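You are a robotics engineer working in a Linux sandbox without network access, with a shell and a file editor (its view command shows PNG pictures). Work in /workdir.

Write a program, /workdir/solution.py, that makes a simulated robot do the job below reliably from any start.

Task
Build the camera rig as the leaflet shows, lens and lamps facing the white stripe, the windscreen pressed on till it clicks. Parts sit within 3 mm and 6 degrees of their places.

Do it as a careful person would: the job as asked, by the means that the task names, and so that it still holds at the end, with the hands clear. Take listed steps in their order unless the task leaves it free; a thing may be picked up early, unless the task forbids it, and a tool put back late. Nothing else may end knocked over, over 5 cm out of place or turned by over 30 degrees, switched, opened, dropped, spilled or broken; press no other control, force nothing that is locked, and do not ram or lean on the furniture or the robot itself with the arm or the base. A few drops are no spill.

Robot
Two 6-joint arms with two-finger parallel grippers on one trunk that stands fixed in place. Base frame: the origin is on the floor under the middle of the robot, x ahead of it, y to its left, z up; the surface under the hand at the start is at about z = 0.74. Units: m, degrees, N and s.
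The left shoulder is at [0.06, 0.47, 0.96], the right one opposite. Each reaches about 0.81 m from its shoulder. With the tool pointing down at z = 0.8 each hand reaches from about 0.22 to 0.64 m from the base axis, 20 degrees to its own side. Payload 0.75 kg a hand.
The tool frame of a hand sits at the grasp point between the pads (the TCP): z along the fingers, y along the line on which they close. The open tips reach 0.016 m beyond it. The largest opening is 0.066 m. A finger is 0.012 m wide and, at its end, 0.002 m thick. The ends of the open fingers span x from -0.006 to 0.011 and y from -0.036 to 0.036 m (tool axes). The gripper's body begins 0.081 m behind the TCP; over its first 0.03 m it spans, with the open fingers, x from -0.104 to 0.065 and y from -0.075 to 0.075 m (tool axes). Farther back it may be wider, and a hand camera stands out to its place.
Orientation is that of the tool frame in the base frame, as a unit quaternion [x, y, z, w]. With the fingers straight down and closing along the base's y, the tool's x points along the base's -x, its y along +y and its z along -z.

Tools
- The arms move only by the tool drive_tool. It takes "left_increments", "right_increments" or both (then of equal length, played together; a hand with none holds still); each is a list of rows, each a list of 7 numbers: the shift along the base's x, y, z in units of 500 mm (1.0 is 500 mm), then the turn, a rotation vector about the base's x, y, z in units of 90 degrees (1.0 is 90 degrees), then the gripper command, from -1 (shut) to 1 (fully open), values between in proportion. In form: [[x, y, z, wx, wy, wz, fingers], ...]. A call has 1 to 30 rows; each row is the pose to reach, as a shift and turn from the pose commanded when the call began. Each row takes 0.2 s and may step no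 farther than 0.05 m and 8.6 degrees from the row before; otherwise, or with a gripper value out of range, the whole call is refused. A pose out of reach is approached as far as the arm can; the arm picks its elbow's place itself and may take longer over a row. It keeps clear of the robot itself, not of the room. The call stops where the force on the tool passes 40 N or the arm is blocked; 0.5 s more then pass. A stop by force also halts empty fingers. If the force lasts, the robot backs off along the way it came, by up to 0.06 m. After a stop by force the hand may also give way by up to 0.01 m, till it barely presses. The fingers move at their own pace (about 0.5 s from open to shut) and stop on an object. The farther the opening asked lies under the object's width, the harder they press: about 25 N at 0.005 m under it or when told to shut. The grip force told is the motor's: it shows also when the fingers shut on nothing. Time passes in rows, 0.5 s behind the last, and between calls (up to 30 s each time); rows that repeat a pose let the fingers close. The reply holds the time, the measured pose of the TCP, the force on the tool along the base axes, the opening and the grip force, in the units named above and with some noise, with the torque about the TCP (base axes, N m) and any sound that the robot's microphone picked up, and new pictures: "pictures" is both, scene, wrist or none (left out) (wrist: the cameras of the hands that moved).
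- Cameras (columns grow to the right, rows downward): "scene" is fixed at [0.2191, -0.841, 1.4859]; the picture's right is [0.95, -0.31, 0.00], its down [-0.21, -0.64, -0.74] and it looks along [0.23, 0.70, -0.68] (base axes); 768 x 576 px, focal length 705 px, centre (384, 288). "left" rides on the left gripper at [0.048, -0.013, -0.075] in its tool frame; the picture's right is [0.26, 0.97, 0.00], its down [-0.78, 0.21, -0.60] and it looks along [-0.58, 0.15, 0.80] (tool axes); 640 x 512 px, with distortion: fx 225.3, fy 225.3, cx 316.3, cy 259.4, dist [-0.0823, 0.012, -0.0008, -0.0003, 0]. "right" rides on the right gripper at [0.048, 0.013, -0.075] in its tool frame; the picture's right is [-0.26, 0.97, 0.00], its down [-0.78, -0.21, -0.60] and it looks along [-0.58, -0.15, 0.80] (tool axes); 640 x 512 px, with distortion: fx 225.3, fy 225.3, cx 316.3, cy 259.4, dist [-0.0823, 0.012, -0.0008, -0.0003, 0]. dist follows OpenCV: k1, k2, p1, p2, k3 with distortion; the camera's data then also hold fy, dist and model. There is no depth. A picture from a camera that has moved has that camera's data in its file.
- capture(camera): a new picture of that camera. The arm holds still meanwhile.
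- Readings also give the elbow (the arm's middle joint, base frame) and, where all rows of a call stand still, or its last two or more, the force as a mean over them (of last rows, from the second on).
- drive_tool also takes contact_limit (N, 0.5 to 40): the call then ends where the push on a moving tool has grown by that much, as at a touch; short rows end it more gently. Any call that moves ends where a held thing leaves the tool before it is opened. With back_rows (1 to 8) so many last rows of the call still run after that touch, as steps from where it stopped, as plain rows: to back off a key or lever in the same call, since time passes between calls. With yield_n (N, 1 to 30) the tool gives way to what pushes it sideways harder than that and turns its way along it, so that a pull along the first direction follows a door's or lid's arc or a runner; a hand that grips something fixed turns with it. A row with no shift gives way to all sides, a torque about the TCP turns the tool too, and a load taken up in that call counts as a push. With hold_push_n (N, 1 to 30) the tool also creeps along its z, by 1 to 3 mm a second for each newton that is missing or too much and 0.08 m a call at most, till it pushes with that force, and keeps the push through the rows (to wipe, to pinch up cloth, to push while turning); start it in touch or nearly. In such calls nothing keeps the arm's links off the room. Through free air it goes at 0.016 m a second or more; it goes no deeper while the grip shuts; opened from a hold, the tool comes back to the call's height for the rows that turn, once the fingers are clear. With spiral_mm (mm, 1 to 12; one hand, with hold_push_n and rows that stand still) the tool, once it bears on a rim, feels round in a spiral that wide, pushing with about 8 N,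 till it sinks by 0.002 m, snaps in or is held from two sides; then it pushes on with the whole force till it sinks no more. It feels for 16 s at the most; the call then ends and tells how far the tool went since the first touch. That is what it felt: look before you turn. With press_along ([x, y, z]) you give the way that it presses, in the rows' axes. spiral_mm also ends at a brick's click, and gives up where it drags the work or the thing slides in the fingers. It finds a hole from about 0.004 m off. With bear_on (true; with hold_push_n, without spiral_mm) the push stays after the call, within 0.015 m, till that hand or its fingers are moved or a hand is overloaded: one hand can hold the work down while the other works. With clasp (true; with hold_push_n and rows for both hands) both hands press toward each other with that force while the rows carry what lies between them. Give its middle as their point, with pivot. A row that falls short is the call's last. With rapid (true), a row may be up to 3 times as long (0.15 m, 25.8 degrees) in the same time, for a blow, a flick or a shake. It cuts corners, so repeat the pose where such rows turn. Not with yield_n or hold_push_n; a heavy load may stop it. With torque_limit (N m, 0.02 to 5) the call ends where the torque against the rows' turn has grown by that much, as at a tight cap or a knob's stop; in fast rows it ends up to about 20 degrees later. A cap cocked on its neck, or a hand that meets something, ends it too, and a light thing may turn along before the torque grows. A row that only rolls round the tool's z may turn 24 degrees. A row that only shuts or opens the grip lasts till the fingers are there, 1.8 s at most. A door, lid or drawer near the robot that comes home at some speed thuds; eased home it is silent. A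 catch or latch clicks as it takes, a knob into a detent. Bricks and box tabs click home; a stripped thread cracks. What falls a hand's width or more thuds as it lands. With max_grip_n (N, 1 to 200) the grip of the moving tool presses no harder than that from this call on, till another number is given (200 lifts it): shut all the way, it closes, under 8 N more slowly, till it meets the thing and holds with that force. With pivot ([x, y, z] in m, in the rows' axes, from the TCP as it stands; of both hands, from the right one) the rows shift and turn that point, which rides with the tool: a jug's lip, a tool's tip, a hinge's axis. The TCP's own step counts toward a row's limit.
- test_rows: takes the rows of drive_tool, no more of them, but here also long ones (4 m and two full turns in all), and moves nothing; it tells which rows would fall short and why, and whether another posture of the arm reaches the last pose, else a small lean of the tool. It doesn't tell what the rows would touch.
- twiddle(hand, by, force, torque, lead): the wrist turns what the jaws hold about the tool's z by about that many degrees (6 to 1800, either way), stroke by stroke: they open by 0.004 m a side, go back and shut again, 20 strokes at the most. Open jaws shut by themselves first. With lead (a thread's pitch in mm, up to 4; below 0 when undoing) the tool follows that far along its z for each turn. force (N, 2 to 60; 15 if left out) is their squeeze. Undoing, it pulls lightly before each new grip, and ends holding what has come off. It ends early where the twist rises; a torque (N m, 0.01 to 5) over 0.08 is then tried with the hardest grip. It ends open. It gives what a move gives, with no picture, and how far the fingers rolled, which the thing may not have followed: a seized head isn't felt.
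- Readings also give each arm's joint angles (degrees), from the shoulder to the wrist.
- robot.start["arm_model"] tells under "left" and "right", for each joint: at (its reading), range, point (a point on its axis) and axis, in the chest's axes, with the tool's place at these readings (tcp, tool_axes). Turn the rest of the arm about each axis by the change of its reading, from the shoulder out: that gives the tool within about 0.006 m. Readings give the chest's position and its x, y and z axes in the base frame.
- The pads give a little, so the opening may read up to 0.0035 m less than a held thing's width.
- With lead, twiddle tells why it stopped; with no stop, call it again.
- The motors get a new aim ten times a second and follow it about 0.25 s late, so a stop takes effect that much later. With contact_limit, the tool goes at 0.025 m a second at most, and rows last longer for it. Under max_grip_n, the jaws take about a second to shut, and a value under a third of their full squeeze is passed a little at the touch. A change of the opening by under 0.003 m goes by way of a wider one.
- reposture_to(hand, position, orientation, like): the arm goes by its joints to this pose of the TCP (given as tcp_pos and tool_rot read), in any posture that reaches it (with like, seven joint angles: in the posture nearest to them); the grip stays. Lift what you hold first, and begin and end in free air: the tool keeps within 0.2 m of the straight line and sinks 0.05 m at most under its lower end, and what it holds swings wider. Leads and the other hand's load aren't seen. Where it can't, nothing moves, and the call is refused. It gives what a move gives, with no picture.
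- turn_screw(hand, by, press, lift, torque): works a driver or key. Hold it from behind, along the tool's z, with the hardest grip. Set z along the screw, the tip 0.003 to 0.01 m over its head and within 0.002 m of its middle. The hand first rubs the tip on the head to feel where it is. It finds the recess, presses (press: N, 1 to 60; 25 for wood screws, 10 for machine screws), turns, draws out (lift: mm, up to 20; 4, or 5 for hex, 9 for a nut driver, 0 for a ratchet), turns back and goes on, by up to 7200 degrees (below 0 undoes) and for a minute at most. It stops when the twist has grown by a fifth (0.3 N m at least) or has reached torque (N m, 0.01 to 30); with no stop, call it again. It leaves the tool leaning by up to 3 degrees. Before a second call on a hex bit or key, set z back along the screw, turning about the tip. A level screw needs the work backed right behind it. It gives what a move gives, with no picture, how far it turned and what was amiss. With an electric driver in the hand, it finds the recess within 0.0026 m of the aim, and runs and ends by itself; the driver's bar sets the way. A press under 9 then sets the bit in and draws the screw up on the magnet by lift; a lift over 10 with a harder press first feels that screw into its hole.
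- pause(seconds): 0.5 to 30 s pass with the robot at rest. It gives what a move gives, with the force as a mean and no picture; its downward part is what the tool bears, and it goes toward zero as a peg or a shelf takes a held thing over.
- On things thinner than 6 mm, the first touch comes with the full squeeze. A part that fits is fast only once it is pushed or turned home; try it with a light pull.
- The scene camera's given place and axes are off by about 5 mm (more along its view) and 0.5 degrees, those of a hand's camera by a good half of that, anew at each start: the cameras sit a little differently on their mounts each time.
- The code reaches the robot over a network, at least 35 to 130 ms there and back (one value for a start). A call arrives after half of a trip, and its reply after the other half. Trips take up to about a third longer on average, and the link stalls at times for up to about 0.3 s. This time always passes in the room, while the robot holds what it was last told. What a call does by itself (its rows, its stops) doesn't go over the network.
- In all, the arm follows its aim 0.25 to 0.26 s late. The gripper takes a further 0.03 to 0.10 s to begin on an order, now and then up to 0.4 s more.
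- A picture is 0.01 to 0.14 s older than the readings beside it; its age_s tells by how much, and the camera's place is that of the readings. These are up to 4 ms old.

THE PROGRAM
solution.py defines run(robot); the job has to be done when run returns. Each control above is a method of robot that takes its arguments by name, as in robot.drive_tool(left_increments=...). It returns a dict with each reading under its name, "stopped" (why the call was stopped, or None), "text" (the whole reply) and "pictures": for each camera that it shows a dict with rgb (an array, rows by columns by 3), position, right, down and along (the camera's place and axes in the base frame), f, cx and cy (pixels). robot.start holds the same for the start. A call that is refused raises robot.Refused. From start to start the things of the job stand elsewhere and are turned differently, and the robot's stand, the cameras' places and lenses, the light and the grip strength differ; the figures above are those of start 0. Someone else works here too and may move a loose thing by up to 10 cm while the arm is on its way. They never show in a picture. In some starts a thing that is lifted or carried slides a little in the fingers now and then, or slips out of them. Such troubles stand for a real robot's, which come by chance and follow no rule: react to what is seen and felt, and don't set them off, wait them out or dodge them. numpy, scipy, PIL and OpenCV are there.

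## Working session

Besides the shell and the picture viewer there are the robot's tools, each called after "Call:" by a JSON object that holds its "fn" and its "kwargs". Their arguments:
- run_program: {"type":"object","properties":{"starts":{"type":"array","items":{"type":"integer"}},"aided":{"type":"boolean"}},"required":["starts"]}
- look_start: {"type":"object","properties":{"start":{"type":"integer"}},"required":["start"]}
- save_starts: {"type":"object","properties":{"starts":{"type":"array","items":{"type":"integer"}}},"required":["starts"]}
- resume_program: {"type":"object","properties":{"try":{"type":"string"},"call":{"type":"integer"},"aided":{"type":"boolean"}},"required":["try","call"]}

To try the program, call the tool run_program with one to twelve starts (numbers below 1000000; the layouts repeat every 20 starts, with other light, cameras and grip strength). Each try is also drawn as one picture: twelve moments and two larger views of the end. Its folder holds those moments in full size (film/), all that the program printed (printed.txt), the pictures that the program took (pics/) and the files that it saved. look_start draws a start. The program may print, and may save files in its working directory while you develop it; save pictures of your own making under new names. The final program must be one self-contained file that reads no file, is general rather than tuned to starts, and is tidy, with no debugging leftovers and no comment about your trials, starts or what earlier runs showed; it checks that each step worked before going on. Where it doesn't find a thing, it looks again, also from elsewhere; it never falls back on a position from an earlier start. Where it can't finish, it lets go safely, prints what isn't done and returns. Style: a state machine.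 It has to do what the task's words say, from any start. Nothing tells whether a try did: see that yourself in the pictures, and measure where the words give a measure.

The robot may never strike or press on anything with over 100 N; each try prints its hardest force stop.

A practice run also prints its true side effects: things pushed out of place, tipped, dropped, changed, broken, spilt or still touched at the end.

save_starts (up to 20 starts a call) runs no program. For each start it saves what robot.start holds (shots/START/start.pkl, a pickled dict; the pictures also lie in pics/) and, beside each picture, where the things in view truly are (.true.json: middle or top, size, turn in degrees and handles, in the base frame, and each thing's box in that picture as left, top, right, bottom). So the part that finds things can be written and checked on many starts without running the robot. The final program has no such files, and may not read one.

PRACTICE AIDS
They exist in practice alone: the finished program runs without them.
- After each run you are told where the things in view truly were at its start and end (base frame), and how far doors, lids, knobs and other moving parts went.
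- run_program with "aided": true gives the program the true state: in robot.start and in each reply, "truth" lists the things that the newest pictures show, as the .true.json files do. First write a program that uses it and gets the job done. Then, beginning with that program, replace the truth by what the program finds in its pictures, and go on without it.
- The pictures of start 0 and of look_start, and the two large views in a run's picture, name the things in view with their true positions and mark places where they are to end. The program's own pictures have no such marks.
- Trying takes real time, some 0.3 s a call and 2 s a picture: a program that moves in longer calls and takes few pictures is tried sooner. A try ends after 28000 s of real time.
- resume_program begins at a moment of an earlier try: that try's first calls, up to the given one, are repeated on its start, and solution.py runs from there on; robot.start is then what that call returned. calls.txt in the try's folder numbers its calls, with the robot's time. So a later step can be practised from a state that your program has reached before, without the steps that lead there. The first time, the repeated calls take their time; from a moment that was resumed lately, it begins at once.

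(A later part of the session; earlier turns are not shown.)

```bash
cd /workdir && ls -la && wc -l src/*.py
```

```text
total 8520
drwxr-xr-x  8 agent agent    4096 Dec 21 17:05 .
drwxr-xr-x 22 root  root     4096 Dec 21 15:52 ..
-rw-r--r--  1 agent agent     464 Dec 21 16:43 build.py
-rw-r--r--  1 agent agent    8762 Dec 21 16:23 camT.pkl
-rw-r--r--  1 agent agent     981 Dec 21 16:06 devlog.py
-rw-r--r--  1 agent agent    1992 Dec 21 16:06 exp1.py
-rw-r--r--  1 agent agent    1378 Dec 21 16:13 exp2.py
-rw-r--r--  1 agent agent    1704 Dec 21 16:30 exp3.py
-rw-r--r--  1 agent agent     914 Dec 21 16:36 exp4.py
-rw-r--r--  1 agent agent    1295 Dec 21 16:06 exp_common.py
-rw-r--r--  1 agent agent    3395 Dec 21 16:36 fing.py
-rw-r--r--  1 agent agent    3532 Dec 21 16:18 fit0.py
-rw-r--r--  1 agent agent  262371 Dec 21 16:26 fit1.pkl
-rw-r--r--  1 agent agent    3472 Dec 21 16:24 fit1.py
-rw-r--r--  1 agent agent    2206 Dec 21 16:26 fit2.py
-rw-r--r--  1 agent agent     903 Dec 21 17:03 k1.py
-rw-r--r--  1 agent agent    1129 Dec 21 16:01 kin.py
-rw-r--r--  1 agent agent     547 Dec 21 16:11 ld.py
-rw-r--r--  1 agent agent   75096 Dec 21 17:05 lib.py
-rw-r--r--  1 agent agent     709 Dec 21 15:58 mont.py
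-rw-r--r--  1 agent agent     869 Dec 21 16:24 o1.py
-rw-r--r--  1 agent agent    1470 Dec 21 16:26 o2.py
-rw-r--r--  1 agent agent    1501 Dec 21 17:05 p1.py
drwxr-xr-x  2 agent agent    4096 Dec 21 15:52 pics
drwxr-xr-x 20 agent agent    4096 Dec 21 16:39 runs
-rw-r--r--  1 agent agent    2807 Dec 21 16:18 shapes0.py
drwxr-xr-x 22 agent agent    4096 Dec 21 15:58 shots
-rw-r--r--  1 agent agent    4319 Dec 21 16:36 solution.py
drwxr-xr-x  2 agent agent    4096 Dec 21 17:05 src
drwxr-xr-x  3 agent agent    4096 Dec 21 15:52 start0
-rw-r--r--  1 agent agent     875 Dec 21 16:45 t1.py
-rw-r--r--  1 agent agent    1262 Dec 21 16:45 t2.py
-rw-r--r--  1 agent agent    1067 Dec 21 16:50 t3.py
-rw-r--r--  1 agent agent     650 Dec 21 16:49 t4.py
-rw-r--r--  1 agent agent     217 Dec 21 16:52 t5.py
-rw-r--r--  1 agent agent     878 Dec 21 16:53 t6.py
-rw-r--r--  1 agent agent     525 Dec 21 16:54 t7.py
-rw-r--r--  1 agent agent     742 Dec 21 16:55 t8.py
-rw-r--r--  1 agent agent    1342 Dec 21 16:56 t9.py
-rw-r--r--  1 agent agent 8192206 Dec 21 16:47 tones.pkl
-rw-r--r--  1 agent agent    1937 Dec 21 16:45 tv.py
drwxr-xr-x  2 agent agent    4096 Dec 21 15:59 v
-rw-r--r--  1 agent agent    6809 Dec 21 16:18 vis0.py
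  185 src/a_geometry.py
  281 src/b_shapes.py
  195 src/c_view.py
  170 src/d_belief.py
  160 src/e_world.py
  230 src/f_finder.py
  287 src/g_planner.py
 1508 total
```

```bash
cd /workdir && cat src/a_geometry.py src/b_shapes.py
```

```text
"""Builds the camera rig of the leaflet with two arms.

Every thing on the table has a wire model. One Kalman filter fits these models to the edges in
the pictures and learns at the same time how the hands and cameras differ from their readings.
A planner picks the hand and grasp for each part, with a stop on the table where one grasp won't
do. A state machine fetches, fits and checks the parts in the leaflet's order.
"""
import functools
import itertools
from dataclasses import dataclass

import cv2
import numpy as np
from scipy.spatial import ConvexHull
from scipy.spatial.transform import Rotation

MM = 1e-3
DEG = np.pi / 180
TABLE_Z = 0.74
UP = np.array([0.0, 0.0, 1.0])
HANDS = ("left", "right")


# ---------------------------------------------------------------- poses

def turn(vector):
    return Rotation.from_rotvec(vector).as_matrix()


def axis_turn(axis, angle):
    """Rotation matrices about a coordinate axis; the angle may be an array."""
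    angle = np.asarray(angle, float)
    R = np.zeros(angle.shape + (3, 3))
    i, j = (axis + 1) % 3, (axis + 2) % 3
    R[..., axis, axis] = 1
    R[..., i, i] = R[..., j, j] = np.cos(angle)
    R[..., j, i] = np.sin(angle)
    R[..., i, j] = -R[..., j, i]
    return R


def rot_x(angle):
    return axis_turn(0, angle)


def rot_y(angle):
    return axis_turn(1, angle)


def rot_z(angle):
    return axis_turn(2, angle)


def pose(R=np.eye(3), p=(0.0, 0.0, 0.0)):
    p = np.asarray(p, float)
    T = np.zeros(np.broadcast_shapes(R.shape[:-2], p.shape[:-1]) + (4, 4))
    T[..., :3, :3], T[..., :3, 3], T[..., 3, 3] = R, p, 1
    return T


def inv(T):
    R = np.swapaxes(T[..., :3, :3], -1, -2)
    return pose(R, -(R @ T[..., :3, 3:])[..., 0])


def apply(T, points):
    """Points moved by a pose, or rows of points by each of a stack of poses."""
    return points @ np.swapaxes(T[..., :3, :3], -1, -2) + (T[:3, 3] if T.ndim == 2 else T[..., None, :3, 3])


def shifted(T, shift):
    return pose(T[..., :3, :3], T[..., :3, 3] + shift)


def backed(T, distance):
    """A tool pose drawn back along its fingers."""
    return shifted(T, -distance * T[..., :3, 2])


def nudge(T, twist):
    """T shifted by twist[:3] and turned about its own origin by twist[3:]."""
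    return pose(turn(twist[3:]) @ T[..., :3, :3], T[..., :3, 3] + twist[:3])


def gap(A, B):
    """The twist that nudges B to A."""
    return np.r_[A[:3, 3] - B[:3, 3], Rotation.from_matrix(A[:3, :3] @ B[:3, :3].T).as_rotvec()]


def lever(R, origin):
    """Maps a twist about origin, in the axes R, to a twist about the base frame's origin."""
    M = np.zeros((6, 6))
    M[:3, :3] = M[3:, 3:] = R
    M[:3, 3:] = np.cross(origin, R.T).T
    return M


def unit(v):
    return v / np.maximum(norm(v), 1e-12)[..., None]


def norm(v):
    return np.sqrt(np.einsum("...i,...i", v, v))


def spread(*sigmas):
    """Six standard deviations, three in mm and three in degrees, in SI units."""
    values = np.repeat(sigmas, 3) if len(sigmas) == 2 else np.array(sigmas, float)
    return values * np.repeat([MM, DEG], 3)


def aimed(heading, tilt):
    """The tool's rotation with the fingers leaning from straight down toward a heading."""
    return rot_z(heading) @ rot_y(np.pi - np.asarray(tilt))


# ---------------------------------------------------------------- arm kinematics

UPPER_ARM = np.array([0.0595, 0.0, 0.3])
FOREARM = 0.3
HAND_LENGTH = 0.1998
JOINT_LOW = np.array([-60, -70, 27, -130, 10, -171]) * DEG      # the part of each joint's range that is used
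JOINT_HIGH = np.array([110, 67, 160, 130, 118, 171]) * DEG


class Chain:
    """Kinematics of one arm. Joint vectors and poses may be stacked."""

    def __init__(self, shoulder, sign):
        self.shoulder, self.sign = np.array(shoulder, float), sign

    def frames(self, q):
        """Elbow, wrist, tool pose and the six joint axes."""
        s = self.sign
        waist = rot_z(s * q[..., 0])
        upper = waist @ rot_y(q[..., 1])
        fore = upper @ rot_y(q[..., 2])
        rolled = fore @ rot_z(s * q[..., 3])
        R = rolled @ rot_y(q[..., 4]) @ rot_z(s * q[..., 5])
        elbow = self.shoulder + upper @ UPPER_ARM
        wrist = elbow + fore[..., 2] * FOREARM
        axes = [s * waist[..., 2], waist[..., 1], waist[..., 1], s * fore[..., 2], rolled[..., 1], s * R[..., 2]]
        return elbow, wrist, pose(R, wrist + R[..., 2] * HAND_LENGTH), np.stack(axes, -2)

    def forward(self, q):
        return self.frames(q)[2]

    def pivots(self, elbow, wrist):
        return np.stack(np.broadcast_arrays(self.shoulder, self.shoulder, elbow, wrist, wrist, wrist), -2)

    def jacobian(self, q, point=None):
        """Twist per joint, about the TCP or another point that rides with the tool."""
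        elbow, wrist, T, axes = self.frames(q)
        point = T[:3, 3] if point is None else point
        return np.r_[np.cross(axes, point - self.pivots(elbow, wrist)).T, axes.T]

    def weight_torque(self, q):
        """Rough torque of the arm's own weight on each joint."""
        elbow, wrist, T, axes = self.frames(q)
        links = ((0.8, (self.shoulder + elbow) / 2, 2), (0.7, (elbow + wrist) / 2, 3),
                 (1.0, wrist + T[..., :3, :3] @ [-0.01, 0, 0.09], 6))
        pivots, sideways = self.pivots(elbow, wrist), np.cross(axes, UP)
        return sum(9.81 * mass * ((centre[..., None, :] - pivots) * sideways).sum(-1) * (np.arange(6) < joints)
                   for mass, centre, joints in links)

    def inverse(self, T):
        """Joint angles with the elbow up; NaN where the pose is out of reach."""
        w = T[..., :3, 3] - T[..., :3, 2] * HAND_LENGTH - self.shoulder
        upper, offset = norm(UPPER_ARM), np.arctan2(UPPER_ARM[0], UPPER_ARM[2])
        cosine = (norm(w) ** 2 - upper ** 2 - FOREARM ** 2) / (2 * upper * FOREARM)
        cosine = np.where(np.abs(cosine) <= 1, cosine, np.nan)
        bend = np.arccos(cosine)
        waist = np.arctan2(w[..., 1], w[..., 0])
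        shoulder = (np.arctan2(norm(w[..., :2]), w[..., 2]) - offset
                    - np.arctan2(FOREARM * np.sin(bend), upper + FOREARM * cosine))
        M = np.swapaxes(rot_z(waist) @ rot_y(shoulder + bend + offset), -1, -2) @ T[..., :3, :3]
        return np.stack([self.sign * waist, shoulder, bend + offset,
                         self.sign * np.arctan2(M[..., 1, 2], M[..., 0, 2]),
                         np.arccos(M[..., 2, 2].clip(-1, 1)),
                         self.sign * np.arctan2(M[..., 2, 1], -M[..., 2, 0])], -1)

    @staticmethod
    def leeway(q):
        """Smallest distance of a joint from its limit or from a singular posture."""
        return np.nan_to_num(np.minimum(q - JOINT_LOW, JOINT_HIGH - q).min(-1), nan=-1.0)


# ---------------------------------------------------------------- models of the things (mm)

def rect(width, depth, z, x=0.0, y=0.0):
    return np.array([[x + i * width / 2, y + j * depth / 2, z] for i, j in ((-1, -1), (1, -1), (1, 1), (-1, 1))])


def ring(radius, z, x=0.0, y=0.0, corners=20):
    angles = np.arange(corners) * 2 * np.pi / corners
    return np.c_[x + radius * np.cos(angles), y + radius * np.sin(angles), np.full(corners, z)]


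def upright(points):
    """A flat outline stood up to face along y."""
    return points[:, [0, 2, 1]]


def box_corners(box):
    return np.array(list(itertools.product(*box.T)))


def evenly(weights, count):
    """So many indices, spread in proportion to the weights."""
    return np.searchsorted(np.cumsum(weights), (np.arange(count) + 0.5) / count * weights.sum())


class Shape:
    """A thing made of convex solids and pockets. Its foot is at z = 0 and its front faces -y."""

    def __init__(self, symmetry=1):
        self.symmetry = symmetry        # turns about z that leave it the same; 0 for a round thing
        self.edges = np.zeros((0, 2, 3))
        self.solids, self.tubes, self.boxes = [], [], []
        self.spots, self.tones = np.zeros((0, 3)), np.zeros(0, int)
        self.templates = {}

    def lines(self, starts, ends):
        self.edges = np.r_[self.edges, np.stack([starts, ends], 1) * MM]
        return self

    def outline(self, points):
        return self.lines(points, np.roll(points, -1, 0))

    def solid(self, points, sign=1):
        self.solids.append((np.unique(ConvexHull(points * MM).equations.round(7), axis=0), sign))
        if sign > 0:
            self.boxes.append(np.array([points.min(0), points.max(0)]) * MM)
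        return self

    def spot(self, points, tone):
        self.spots = np.r_[self.spots, np.reshape(points, (-1, 3)) * MM]
        self.tones = np.r_[self.tones, np.full(len(self.spots) - len(self.tones), TONES.index(tone))]
        return self

    def patch(self, corners, tone, margin=0.0):
        """Colour samples on a quadrilateral; they replace those that lay there."""
        if margin:
            inside = ((self.spots > (corners.min(0) - margin) * MM) & (self.spots < (corners.max(0) + margin) * MM))
            self.spots, self.tones = self.spots[~inside.all(1)], self.tones[~inside.all(1)]
        if tone:
            sides = corners[[1, 3]] - corners[0]
            a, b = ((np.arange(n) + 0.5) / n for n in np.ceil(np.sqrt(norm(sides)) / 1.8).astype(int))
            self.spot(corners[0] + a[:, None, None] * sides[0] + b[:, None] * sides[1], tone)
        return self

    def decal(self, corners, tone):
        return self.outline(corners).patch(corners, tone, 2.5)

    def box(self, width, depth, z0, z1, tone, bevel=0.0, x=0.0, y=0.0):
        """A box; a bevel pulls the visible edges in."""
        low, high = rect(width, depth, z0, x, y), rect(width, depth, z1, x, y)
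        self.solid(np.r_[rect(width - 2 * bevel, depth - 2 * bevel, z0 + bevel, x, y),
                         rect(width - 2 * bevel, depth - 2 * bevel, z1 - bevel, x, y)])
        self.boxes[-1] = np.array([low[0], high[2]]) * MM
        for face in [low, high] + [np.array([low[i], low[i - 1], high[i - 1], high[i]]) for i in range(4)]:
            self.patch(face, tone)
        low, high = (rect(width - 2 * bevel, depth - 2 * bevel, z, x, y) for z in (z0 + bevel, z1 - bevel))
        return self.outline(low).outline(high).lines(low, high)

    def pocket(self, width, depth, floor, top, x=0.0, y=0.0, chamfer=1.0, tone=None):
        throat = rect(width, depth, top - chamfer, x, y)
        mouth = rect(width + 2 * chamfer, depth + 2 * chamfer, top, x, y)
        self.solid(np.r_[rect(width, depth, floor, x, y), throat], -1).outline(throat)
        if chamfer:
            self.solid(np.r_[throat, mouth], -1).outline(mouth)
        return self.patch(mouth, tone, 1.0)

    def tube(self, low, high, tone):
        """A cylinder or cone between two rings."""
        centres = low.mean(0), high.mean(0)
        self.tubes.append(tuple(v * MM for v in (*centres, norm(low[0] - centres[0]), norm(high[0] - centres[1]))))
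        self.spot([low[::2] * t + high[::2] * (1 - t) for t in (0.25, 0.5, 0.75)], tone)
        self.spot([(end[::5] + end.mean(0)) / 2 for end in (low, high)], tone)
        return self.outline(low).outline(high).solid(np.r_[low, high])

    @property
    def bounds(self):
        boxes = np.array(self.boxes)
        return boxes[:, 0].min(0), boxes[:, 1].max(0)

    @property
    def centre(self):
        return np.mean(self.bounds, 0)

    @property
    def radius(self):
        low, high = self.bounds
        return norm(high - low) / 2

    def edges_from(self, eye):
        """Fixed edges and the outlines of the round surfaces as seen from the eye."""
        edges = [self.edges]
        for a, b, radius_a, radius_b in self.tubes:
            axis = unit(b - a)
            radial = (eye - a) - axis * ((eye - a) @ axis)
            cosine = min(radius_a / max(norm(radial), 1e-9), 0.99)
            for side in (1, -1):
                n = unit(radial) * cosine + side * np.cross(axis, unit(radial)) * np.sqrt(1 - cosine ** 2)
                edges.append([[a + n * radius_a, b + n * radius_b]])
        return np.concatenate(edges)

    def hides(self, eye, points, depth=0.5 * MM):
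        """Whether the sight lines to the points run through the thing."""
        rays, through = points - eye, np.zeros(len(points))
        for planes, sign in self.solids:
            slope = rays @ planes[:, :3].T
            slope[np.abs(slope) < 1e-12] = 1e-12
            t = -(planes[:, :3] @ eye + planes[:, 3]) / slope
            enter, leave = np.where(slope < 0, t, 0).max(1), np.where(slope > 0, t, 1).min(1)
            through += sign * (leave.clip(None, 1) - enter.clip(0)).clip(0)
        return through * norm(rays) > depth

    def rests(self):
        """The ways it can lie on a flat surface, with its middle over the origin; upright comes first."""
        sides = [rot_z(k * np.pi / 2) for k in range(4 // (self.symmetry or 4))]
        turns = [np.eye(3), *(rot_x(np.pi / 2) @ side for side in sides), rot_x(np.pi)]
        corners = box_corners(np.array(self.bounds) * [[1, 1, 0], [1, 1, 1]])
        return [pose(R, -np.r_[(R @ self.boxes[0].mean(0))[:2], (corners @ R[2]).min()]) for R in turns]

    def template(self, heading, height):
        """A fixed number of edge samples and colour spots, as seen from a direction (in steps of 15 degrees)."""
        if (heading, height) not in self.templates:
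            direction = rot_z(heading * 15 * DEG) @ rot_y(-height * 15 * DEG) @ [1, 0, 0]
            distance = 0.3 + 2 * self.radius
            eye = self.centre + distance * direction
            points, along, weights = self.edge_samples(eye, self.radius / distance / 10)
            some = evenly(np.sqrt(weights), 60)
            shown = ~self.hides(eye, self.spots, 1.2 * MM) + 1e-9
            spots = evenly(shown / np.sqrt(np.bincount(self.tones, shown)[self.tones]), 24)
            self.templates[heading, height] = np.r_[points[some], self.spots[spots]], along[some], self.tones[spots]
        return self.templates[heading, height]

    def edge_samples(self, eye, spacing):
        """Visible points on the edges, an angle `spacing` apart, with the edges' directions and weights."""
        edges = self.edges_from(eye)
        along = edges[:, 1] - edges[:, 0]
        counts = np.ceil(norm(along) / norm(edges.mean(1) - eye) / spacing).astype(int).clip(1, 70)
        which = np.repeat(np.arange(len(edges)), counts)
        t = (np.arange(len(which)) - np.repeat(np.cumsum(counts) - counts, counts) + 0.5) / counts[which]
        points, along = edges[which, 0] + along[which] * t[:, None], unit(along)[which]
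        keep = ~self.hides(eye, points) & (norm(np.cross(along, unit(points - eye))) > 0.2)
        return points[keep], along[keep], 1 / (1 + counts[which[keep]] / 6)


# Colours against the table's, as ranges of three logarithms: brightness, red over blue, green over both.
TONE_RANGES = {
    "dark": ((-9, -0.7), (-0.22, 0.15), (-0.08, 0.08)), "grey": ((-1.3, -0.2), (-0.2, -0.025), (-0.05, 0.05)),
    "white": ((-0.45, 9), (-0.2, 0.12), (-0.06, 0.06)), "pale": ((-0.8, 9), (-0.15, 0.55), (-0.06, 0.1)),
    "red": ((-9, 0), (0.15, 9), (-9, -0.11)), "blue": ((-9, 0), (-9, -0.22), (-0.3, 0.02)),
    "green": ((-9, 0), (-0.6, 0.2), (0.18, 9)), "amber": ((-9, 0.3), (0.75, 9), (0.06, 9)),
    "orange": ((-9, 0), (0.75, 9), (-0.05, 9)), "wood": ((-1.3, 0.1), (0.25, 0.75), (0, 0.13)),
    "glass": ((-1.25, 0), (0.08, 0.55), (0, 0.2))}
TONES = tuple(TONE_RANGES)


def rack(side):
    shape = Shape().box(170, 130, 0, 18, "wood")
    shape.pocket(19, 19, 6, 18, 50 * side, 40, 0).pocket(70, 5, 6, 18, -40 * side, 40, 0)
    if side > 0:
        shape.outline(ring(11, 18, 60, -30.5))
        return shape.pocket(35, 17.5, 6, 18, 5, -30.5, 0).pocket(35, 17.5, 6, 18, -55, -30.5, 0)
    shape.pocket(24, 12, 6, 18, -58.5, -30.5, 0)
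    return shape.pocket(30, 17, 6, 18, 0, -30.5, 0).pocket(35, 17, 6, 18, 58, -30.5, 0)


def on_leaflet(points):
    """A flat outline laid on the leaning leaflet."""
    return points @ rot_x(60.3 * DEG).T - [0, 96, 0]


def make_shapes():
    base = Shape().box(340, 120, 0, 22, "dark", 0.2).decal(rect(330, 10, 22.1, 0, -52), "white")
    base.pocket(50.8, 38.8, 14, 22).pocket(28.8, 14.8, 10, 22, 85, -30)
    base.pocket(16.8, 16.8, 4, 22, -135).pocket(16.8, 16.8, 4, 22, 135)

    camera = Shape().box(118, 42, 0, 66, "dark", 0.2)
    camera.tube(upright(ring(23.4, -21, 0, 35)), upright(ring(23.4, -51, 0, 35)), "dark")
    camera.boxes[1:] = [np.array([[-a, -51, 35 - b], [a, -21, 35 + b]]) * MM
                        for a, b in ((25, 11), (22.5, 18), (18, 22.5), (11, 25))]
    camera.pocket(33.8, 15.8, 36, 66, 36).pocket(18.8, 18.8, 52, 66).pocket(22.8, 10.8, 44, 66, -40)

    lamp = Shape().box(80, 36, 18, 74, "dark", 0.1).box(31.4, 31.4, 0, 18, "dark")
    lamp.pocket(33.8, 15.8, 40, 74, 0, 5).pocket(68.8, 3.8, 24, 74, 0, -11.3)
    lamp.outline(upright(rect(60, 36, -18.05, 0, 49))).patch(upright(rect(60, 36, -18.05, 0, 49)), "glass", 1.0)

    holder = Shape(4).box(28, 28, 14, 34, "grey", 0.1).box(18, 18, 0, 14, "grey")
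    holder.outline(ring(10.4, 33)).solid(np.r_[ring(10.4, 18), ring(11.4, 34)], -1).patch(rect(18, 18, 34), None, 2.0)

    remote = Shape(2).box(28, 14, 0, 56, "white", 0.7)
    for y in (-7.1, 7.1):
        remote.outline(upright(ring(6.8, y, 0, 41, 12))).patch(upright(rect(14, 14, y, 0, 41)), None, 2.0)
        remote.patch(upright(rect(9, 9, y, 0, 41)), "red")

    sheet, drawing = on_leaflet(rect(420, 300, 0, 0, 154.5)), on_leaflet(rect(143, 50, 0, 118.5, 48))
    leaflet = Shape().outline(sheet).outline(drawing).solid(on_leaflet(np.r_[rect(410, 290, 0, 0, 154.5),
                                                                             rect(410, 290, -2, 0, 154.5)]))
    leaflet.boxes = [np.array([[-210, z * 0.57 - 96, z], [210, 96, z + 22]]) * MM for z in range(0, 265, 22)]
    plan = Shape().outline(drawing).patch(drawing, "dark").patch(on_leaflet(rect(143, 8, 0, 118.5, 16)), "white")
    plan.patch(on_leaflet(rect(143, 8, 0, 118.5, 80)), "white").boxes.append(drawing[::2] * MM)

    return {
        "leaflet": leaflet, "plan": plan, "base": base, "camera": camera, "lamp": lamp, "holder": holder, "remote": remote,
        "left rack": rack(1), "right rack": rack(-1),
        "riser": Shape(2).box(50, 38, 0, 25, "red", 0.1).patch(rect(30, 18, 25), None, 2.0)
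                         .box(30, 18, 25, 36, "pale", 0.3),
        "battery": Shape(2).box(33, 15, 0, 48, "blue", 0.4).decal(rect(24.3, 8.2, 47.8), "white"),
        "drive": Shape(2).box(22, 10, 0, 44, "orange", 0.4),
        "microphone": Shape(0).tube(ring(9.9, 0), ring(9.9, 46), "pale").tube(ring(9.9, 46), ring(9.8, 63.5), "dark"),
        "windscreen": Shape(0).tube(ring(18, 0), ring(18, 33), "green").tube(ring(18, 33), ring(11, 40), "green"),
        "pole": Shape(4).box(16, 16, 0, 85, "pale", 0.35),
        "filter": Shape(2).box(68, 3, 0, 54, "amber").box(29.5, 6, 54, 70, "amber", 0.15),
    }


SHAPES = make_shapes()

# What stands in the racks: kind and the place of its foot.
RACK_STOCK = {"left rack": (("pole", (50, 40, 6)), ("filter", (-40, 40, 6))),
              "right rack": (("pole", (-50, 40, 6)), ("filter", (40, 40, 6)), ("drive", (-58.5, -30.5, 6)))}
STOCK = {"base": 1, "left rack": 1, "right rack": 1, "leaflet": 1, "camera": 1, "lamp": 2, "riser": 1, "windscreen": 1,
         "battery": 3, "holder": 1, "microphone": 1, "remote": 1, "pole": 2, "filter": 2, "drive": 1}

# A finger in the tool's axes with its pad at y = 0: two convex hulls, and its sharp edges.
FINGER_HULLS = (
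    np.array([[-1, -0.3, 17], [12, -0.3, 17], [-1, 2.5, 17], [12, 2.5, 17],
              [-22, 5, -40], [23, 3, -42], [-22, 12, -40], [-13, 24, -42], [19, 24, -42]]) * MM,
    np.array([[-22, 5, -40], [23, 3, -42], [28, 4, -48], [30, 5, -57], [22, 6, -75], [-22, 6, -62], [-19, 6, -75],
              [23, 24, -42], [28, 25, -48], [30, 26, -57], [20, 33, -75], [-15, 33, -75]]) * MM)
FINGER_EDGES = np.array([[[10.9, 0.55, 16.4], [1.45, 0.28, 15.75]], [[-1.13, 0.14, 15.55], [-20.7, 5.52, -38.8]],
                         [[9.29, 1.24, 13.9], [16.2, 15.7, -20.0]]])


def sphere_grid(xs, ys, zs, radius):
    return [(x, y, z, radius) for x in xs for y in ys for z in zs]


# Spheres (x, y, z, radius) that fill a finger, and the rest of the hand.
FINGER_SPHERES = np.array(
    sphere_grid((2, 6, 10), (1.2,), (15,), 1.2) + sphere_grid((0, 5, 10), (2.7,), (9,), 2.5)
    + sphere_grid((-2, 4, 10), (5,), (1,), 3.7) + sphere_grid((-5, 3, 10), (7.5,), (-9,), 5)
    + sphere_grid((-8, 1, 10), (10.5,), (-22,), 7.5) + sphere_grid((-11, 1, 13), (15,), (-39,), 10)
    + sphere_grid((-8, 16), (19,), (-60,), 14)) * MM
HAND_SPHERES = np.array(
    sphere_grid((-20, 20), (-55, -28, 0, 28, 55), (-100,), 21) + sphere_grid((-85, -55), (-15, 15), (-102, -132), 21)
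    + sphere_grid((48,), (-12, 12), (-92,), 19) + sphere_grid((0,), (-35, 35), (-130,), 38)
    + sphere_grid((0,), (0,), (-165, -205), 42)) * MM
PLATFORM = np.array([[-0.25, -0.61, 0.78], [0.18, 0.61, 0.835]])        # the plate that the arms stand on
BOTH_FINGERS = np.array([[1, 1, 1], [1, -1, 1]])


def on_fingers(points, opening):
    """Points of the finger model on both fingers, in the tool's axes."""
    return np.stack([(points + [0, opening / 2, 0]) * side for side in BOTH_FINGERS])


def hand_spheres(openings):
    """Centres and radii of the spheres of a whole hand, for one opening or several; the body has a margin."""
    spheres = np.r_[FINGER_SPHERES, FINGER_SPHERES * [1, -1, 1, 1], HAND_SPHERES + [0, 0, 0, 4 * MM]]
    side = np.repeat([1, -1, 0], [len(FINGER_SPHERES), len(FINGER_SPHERES), len(HAND_SPHERES)])
    return spheres[:, :3] + np.multiply.outer(openings, np.outer(side, [0, 0.5, 0])), spheres[:, 3]
```

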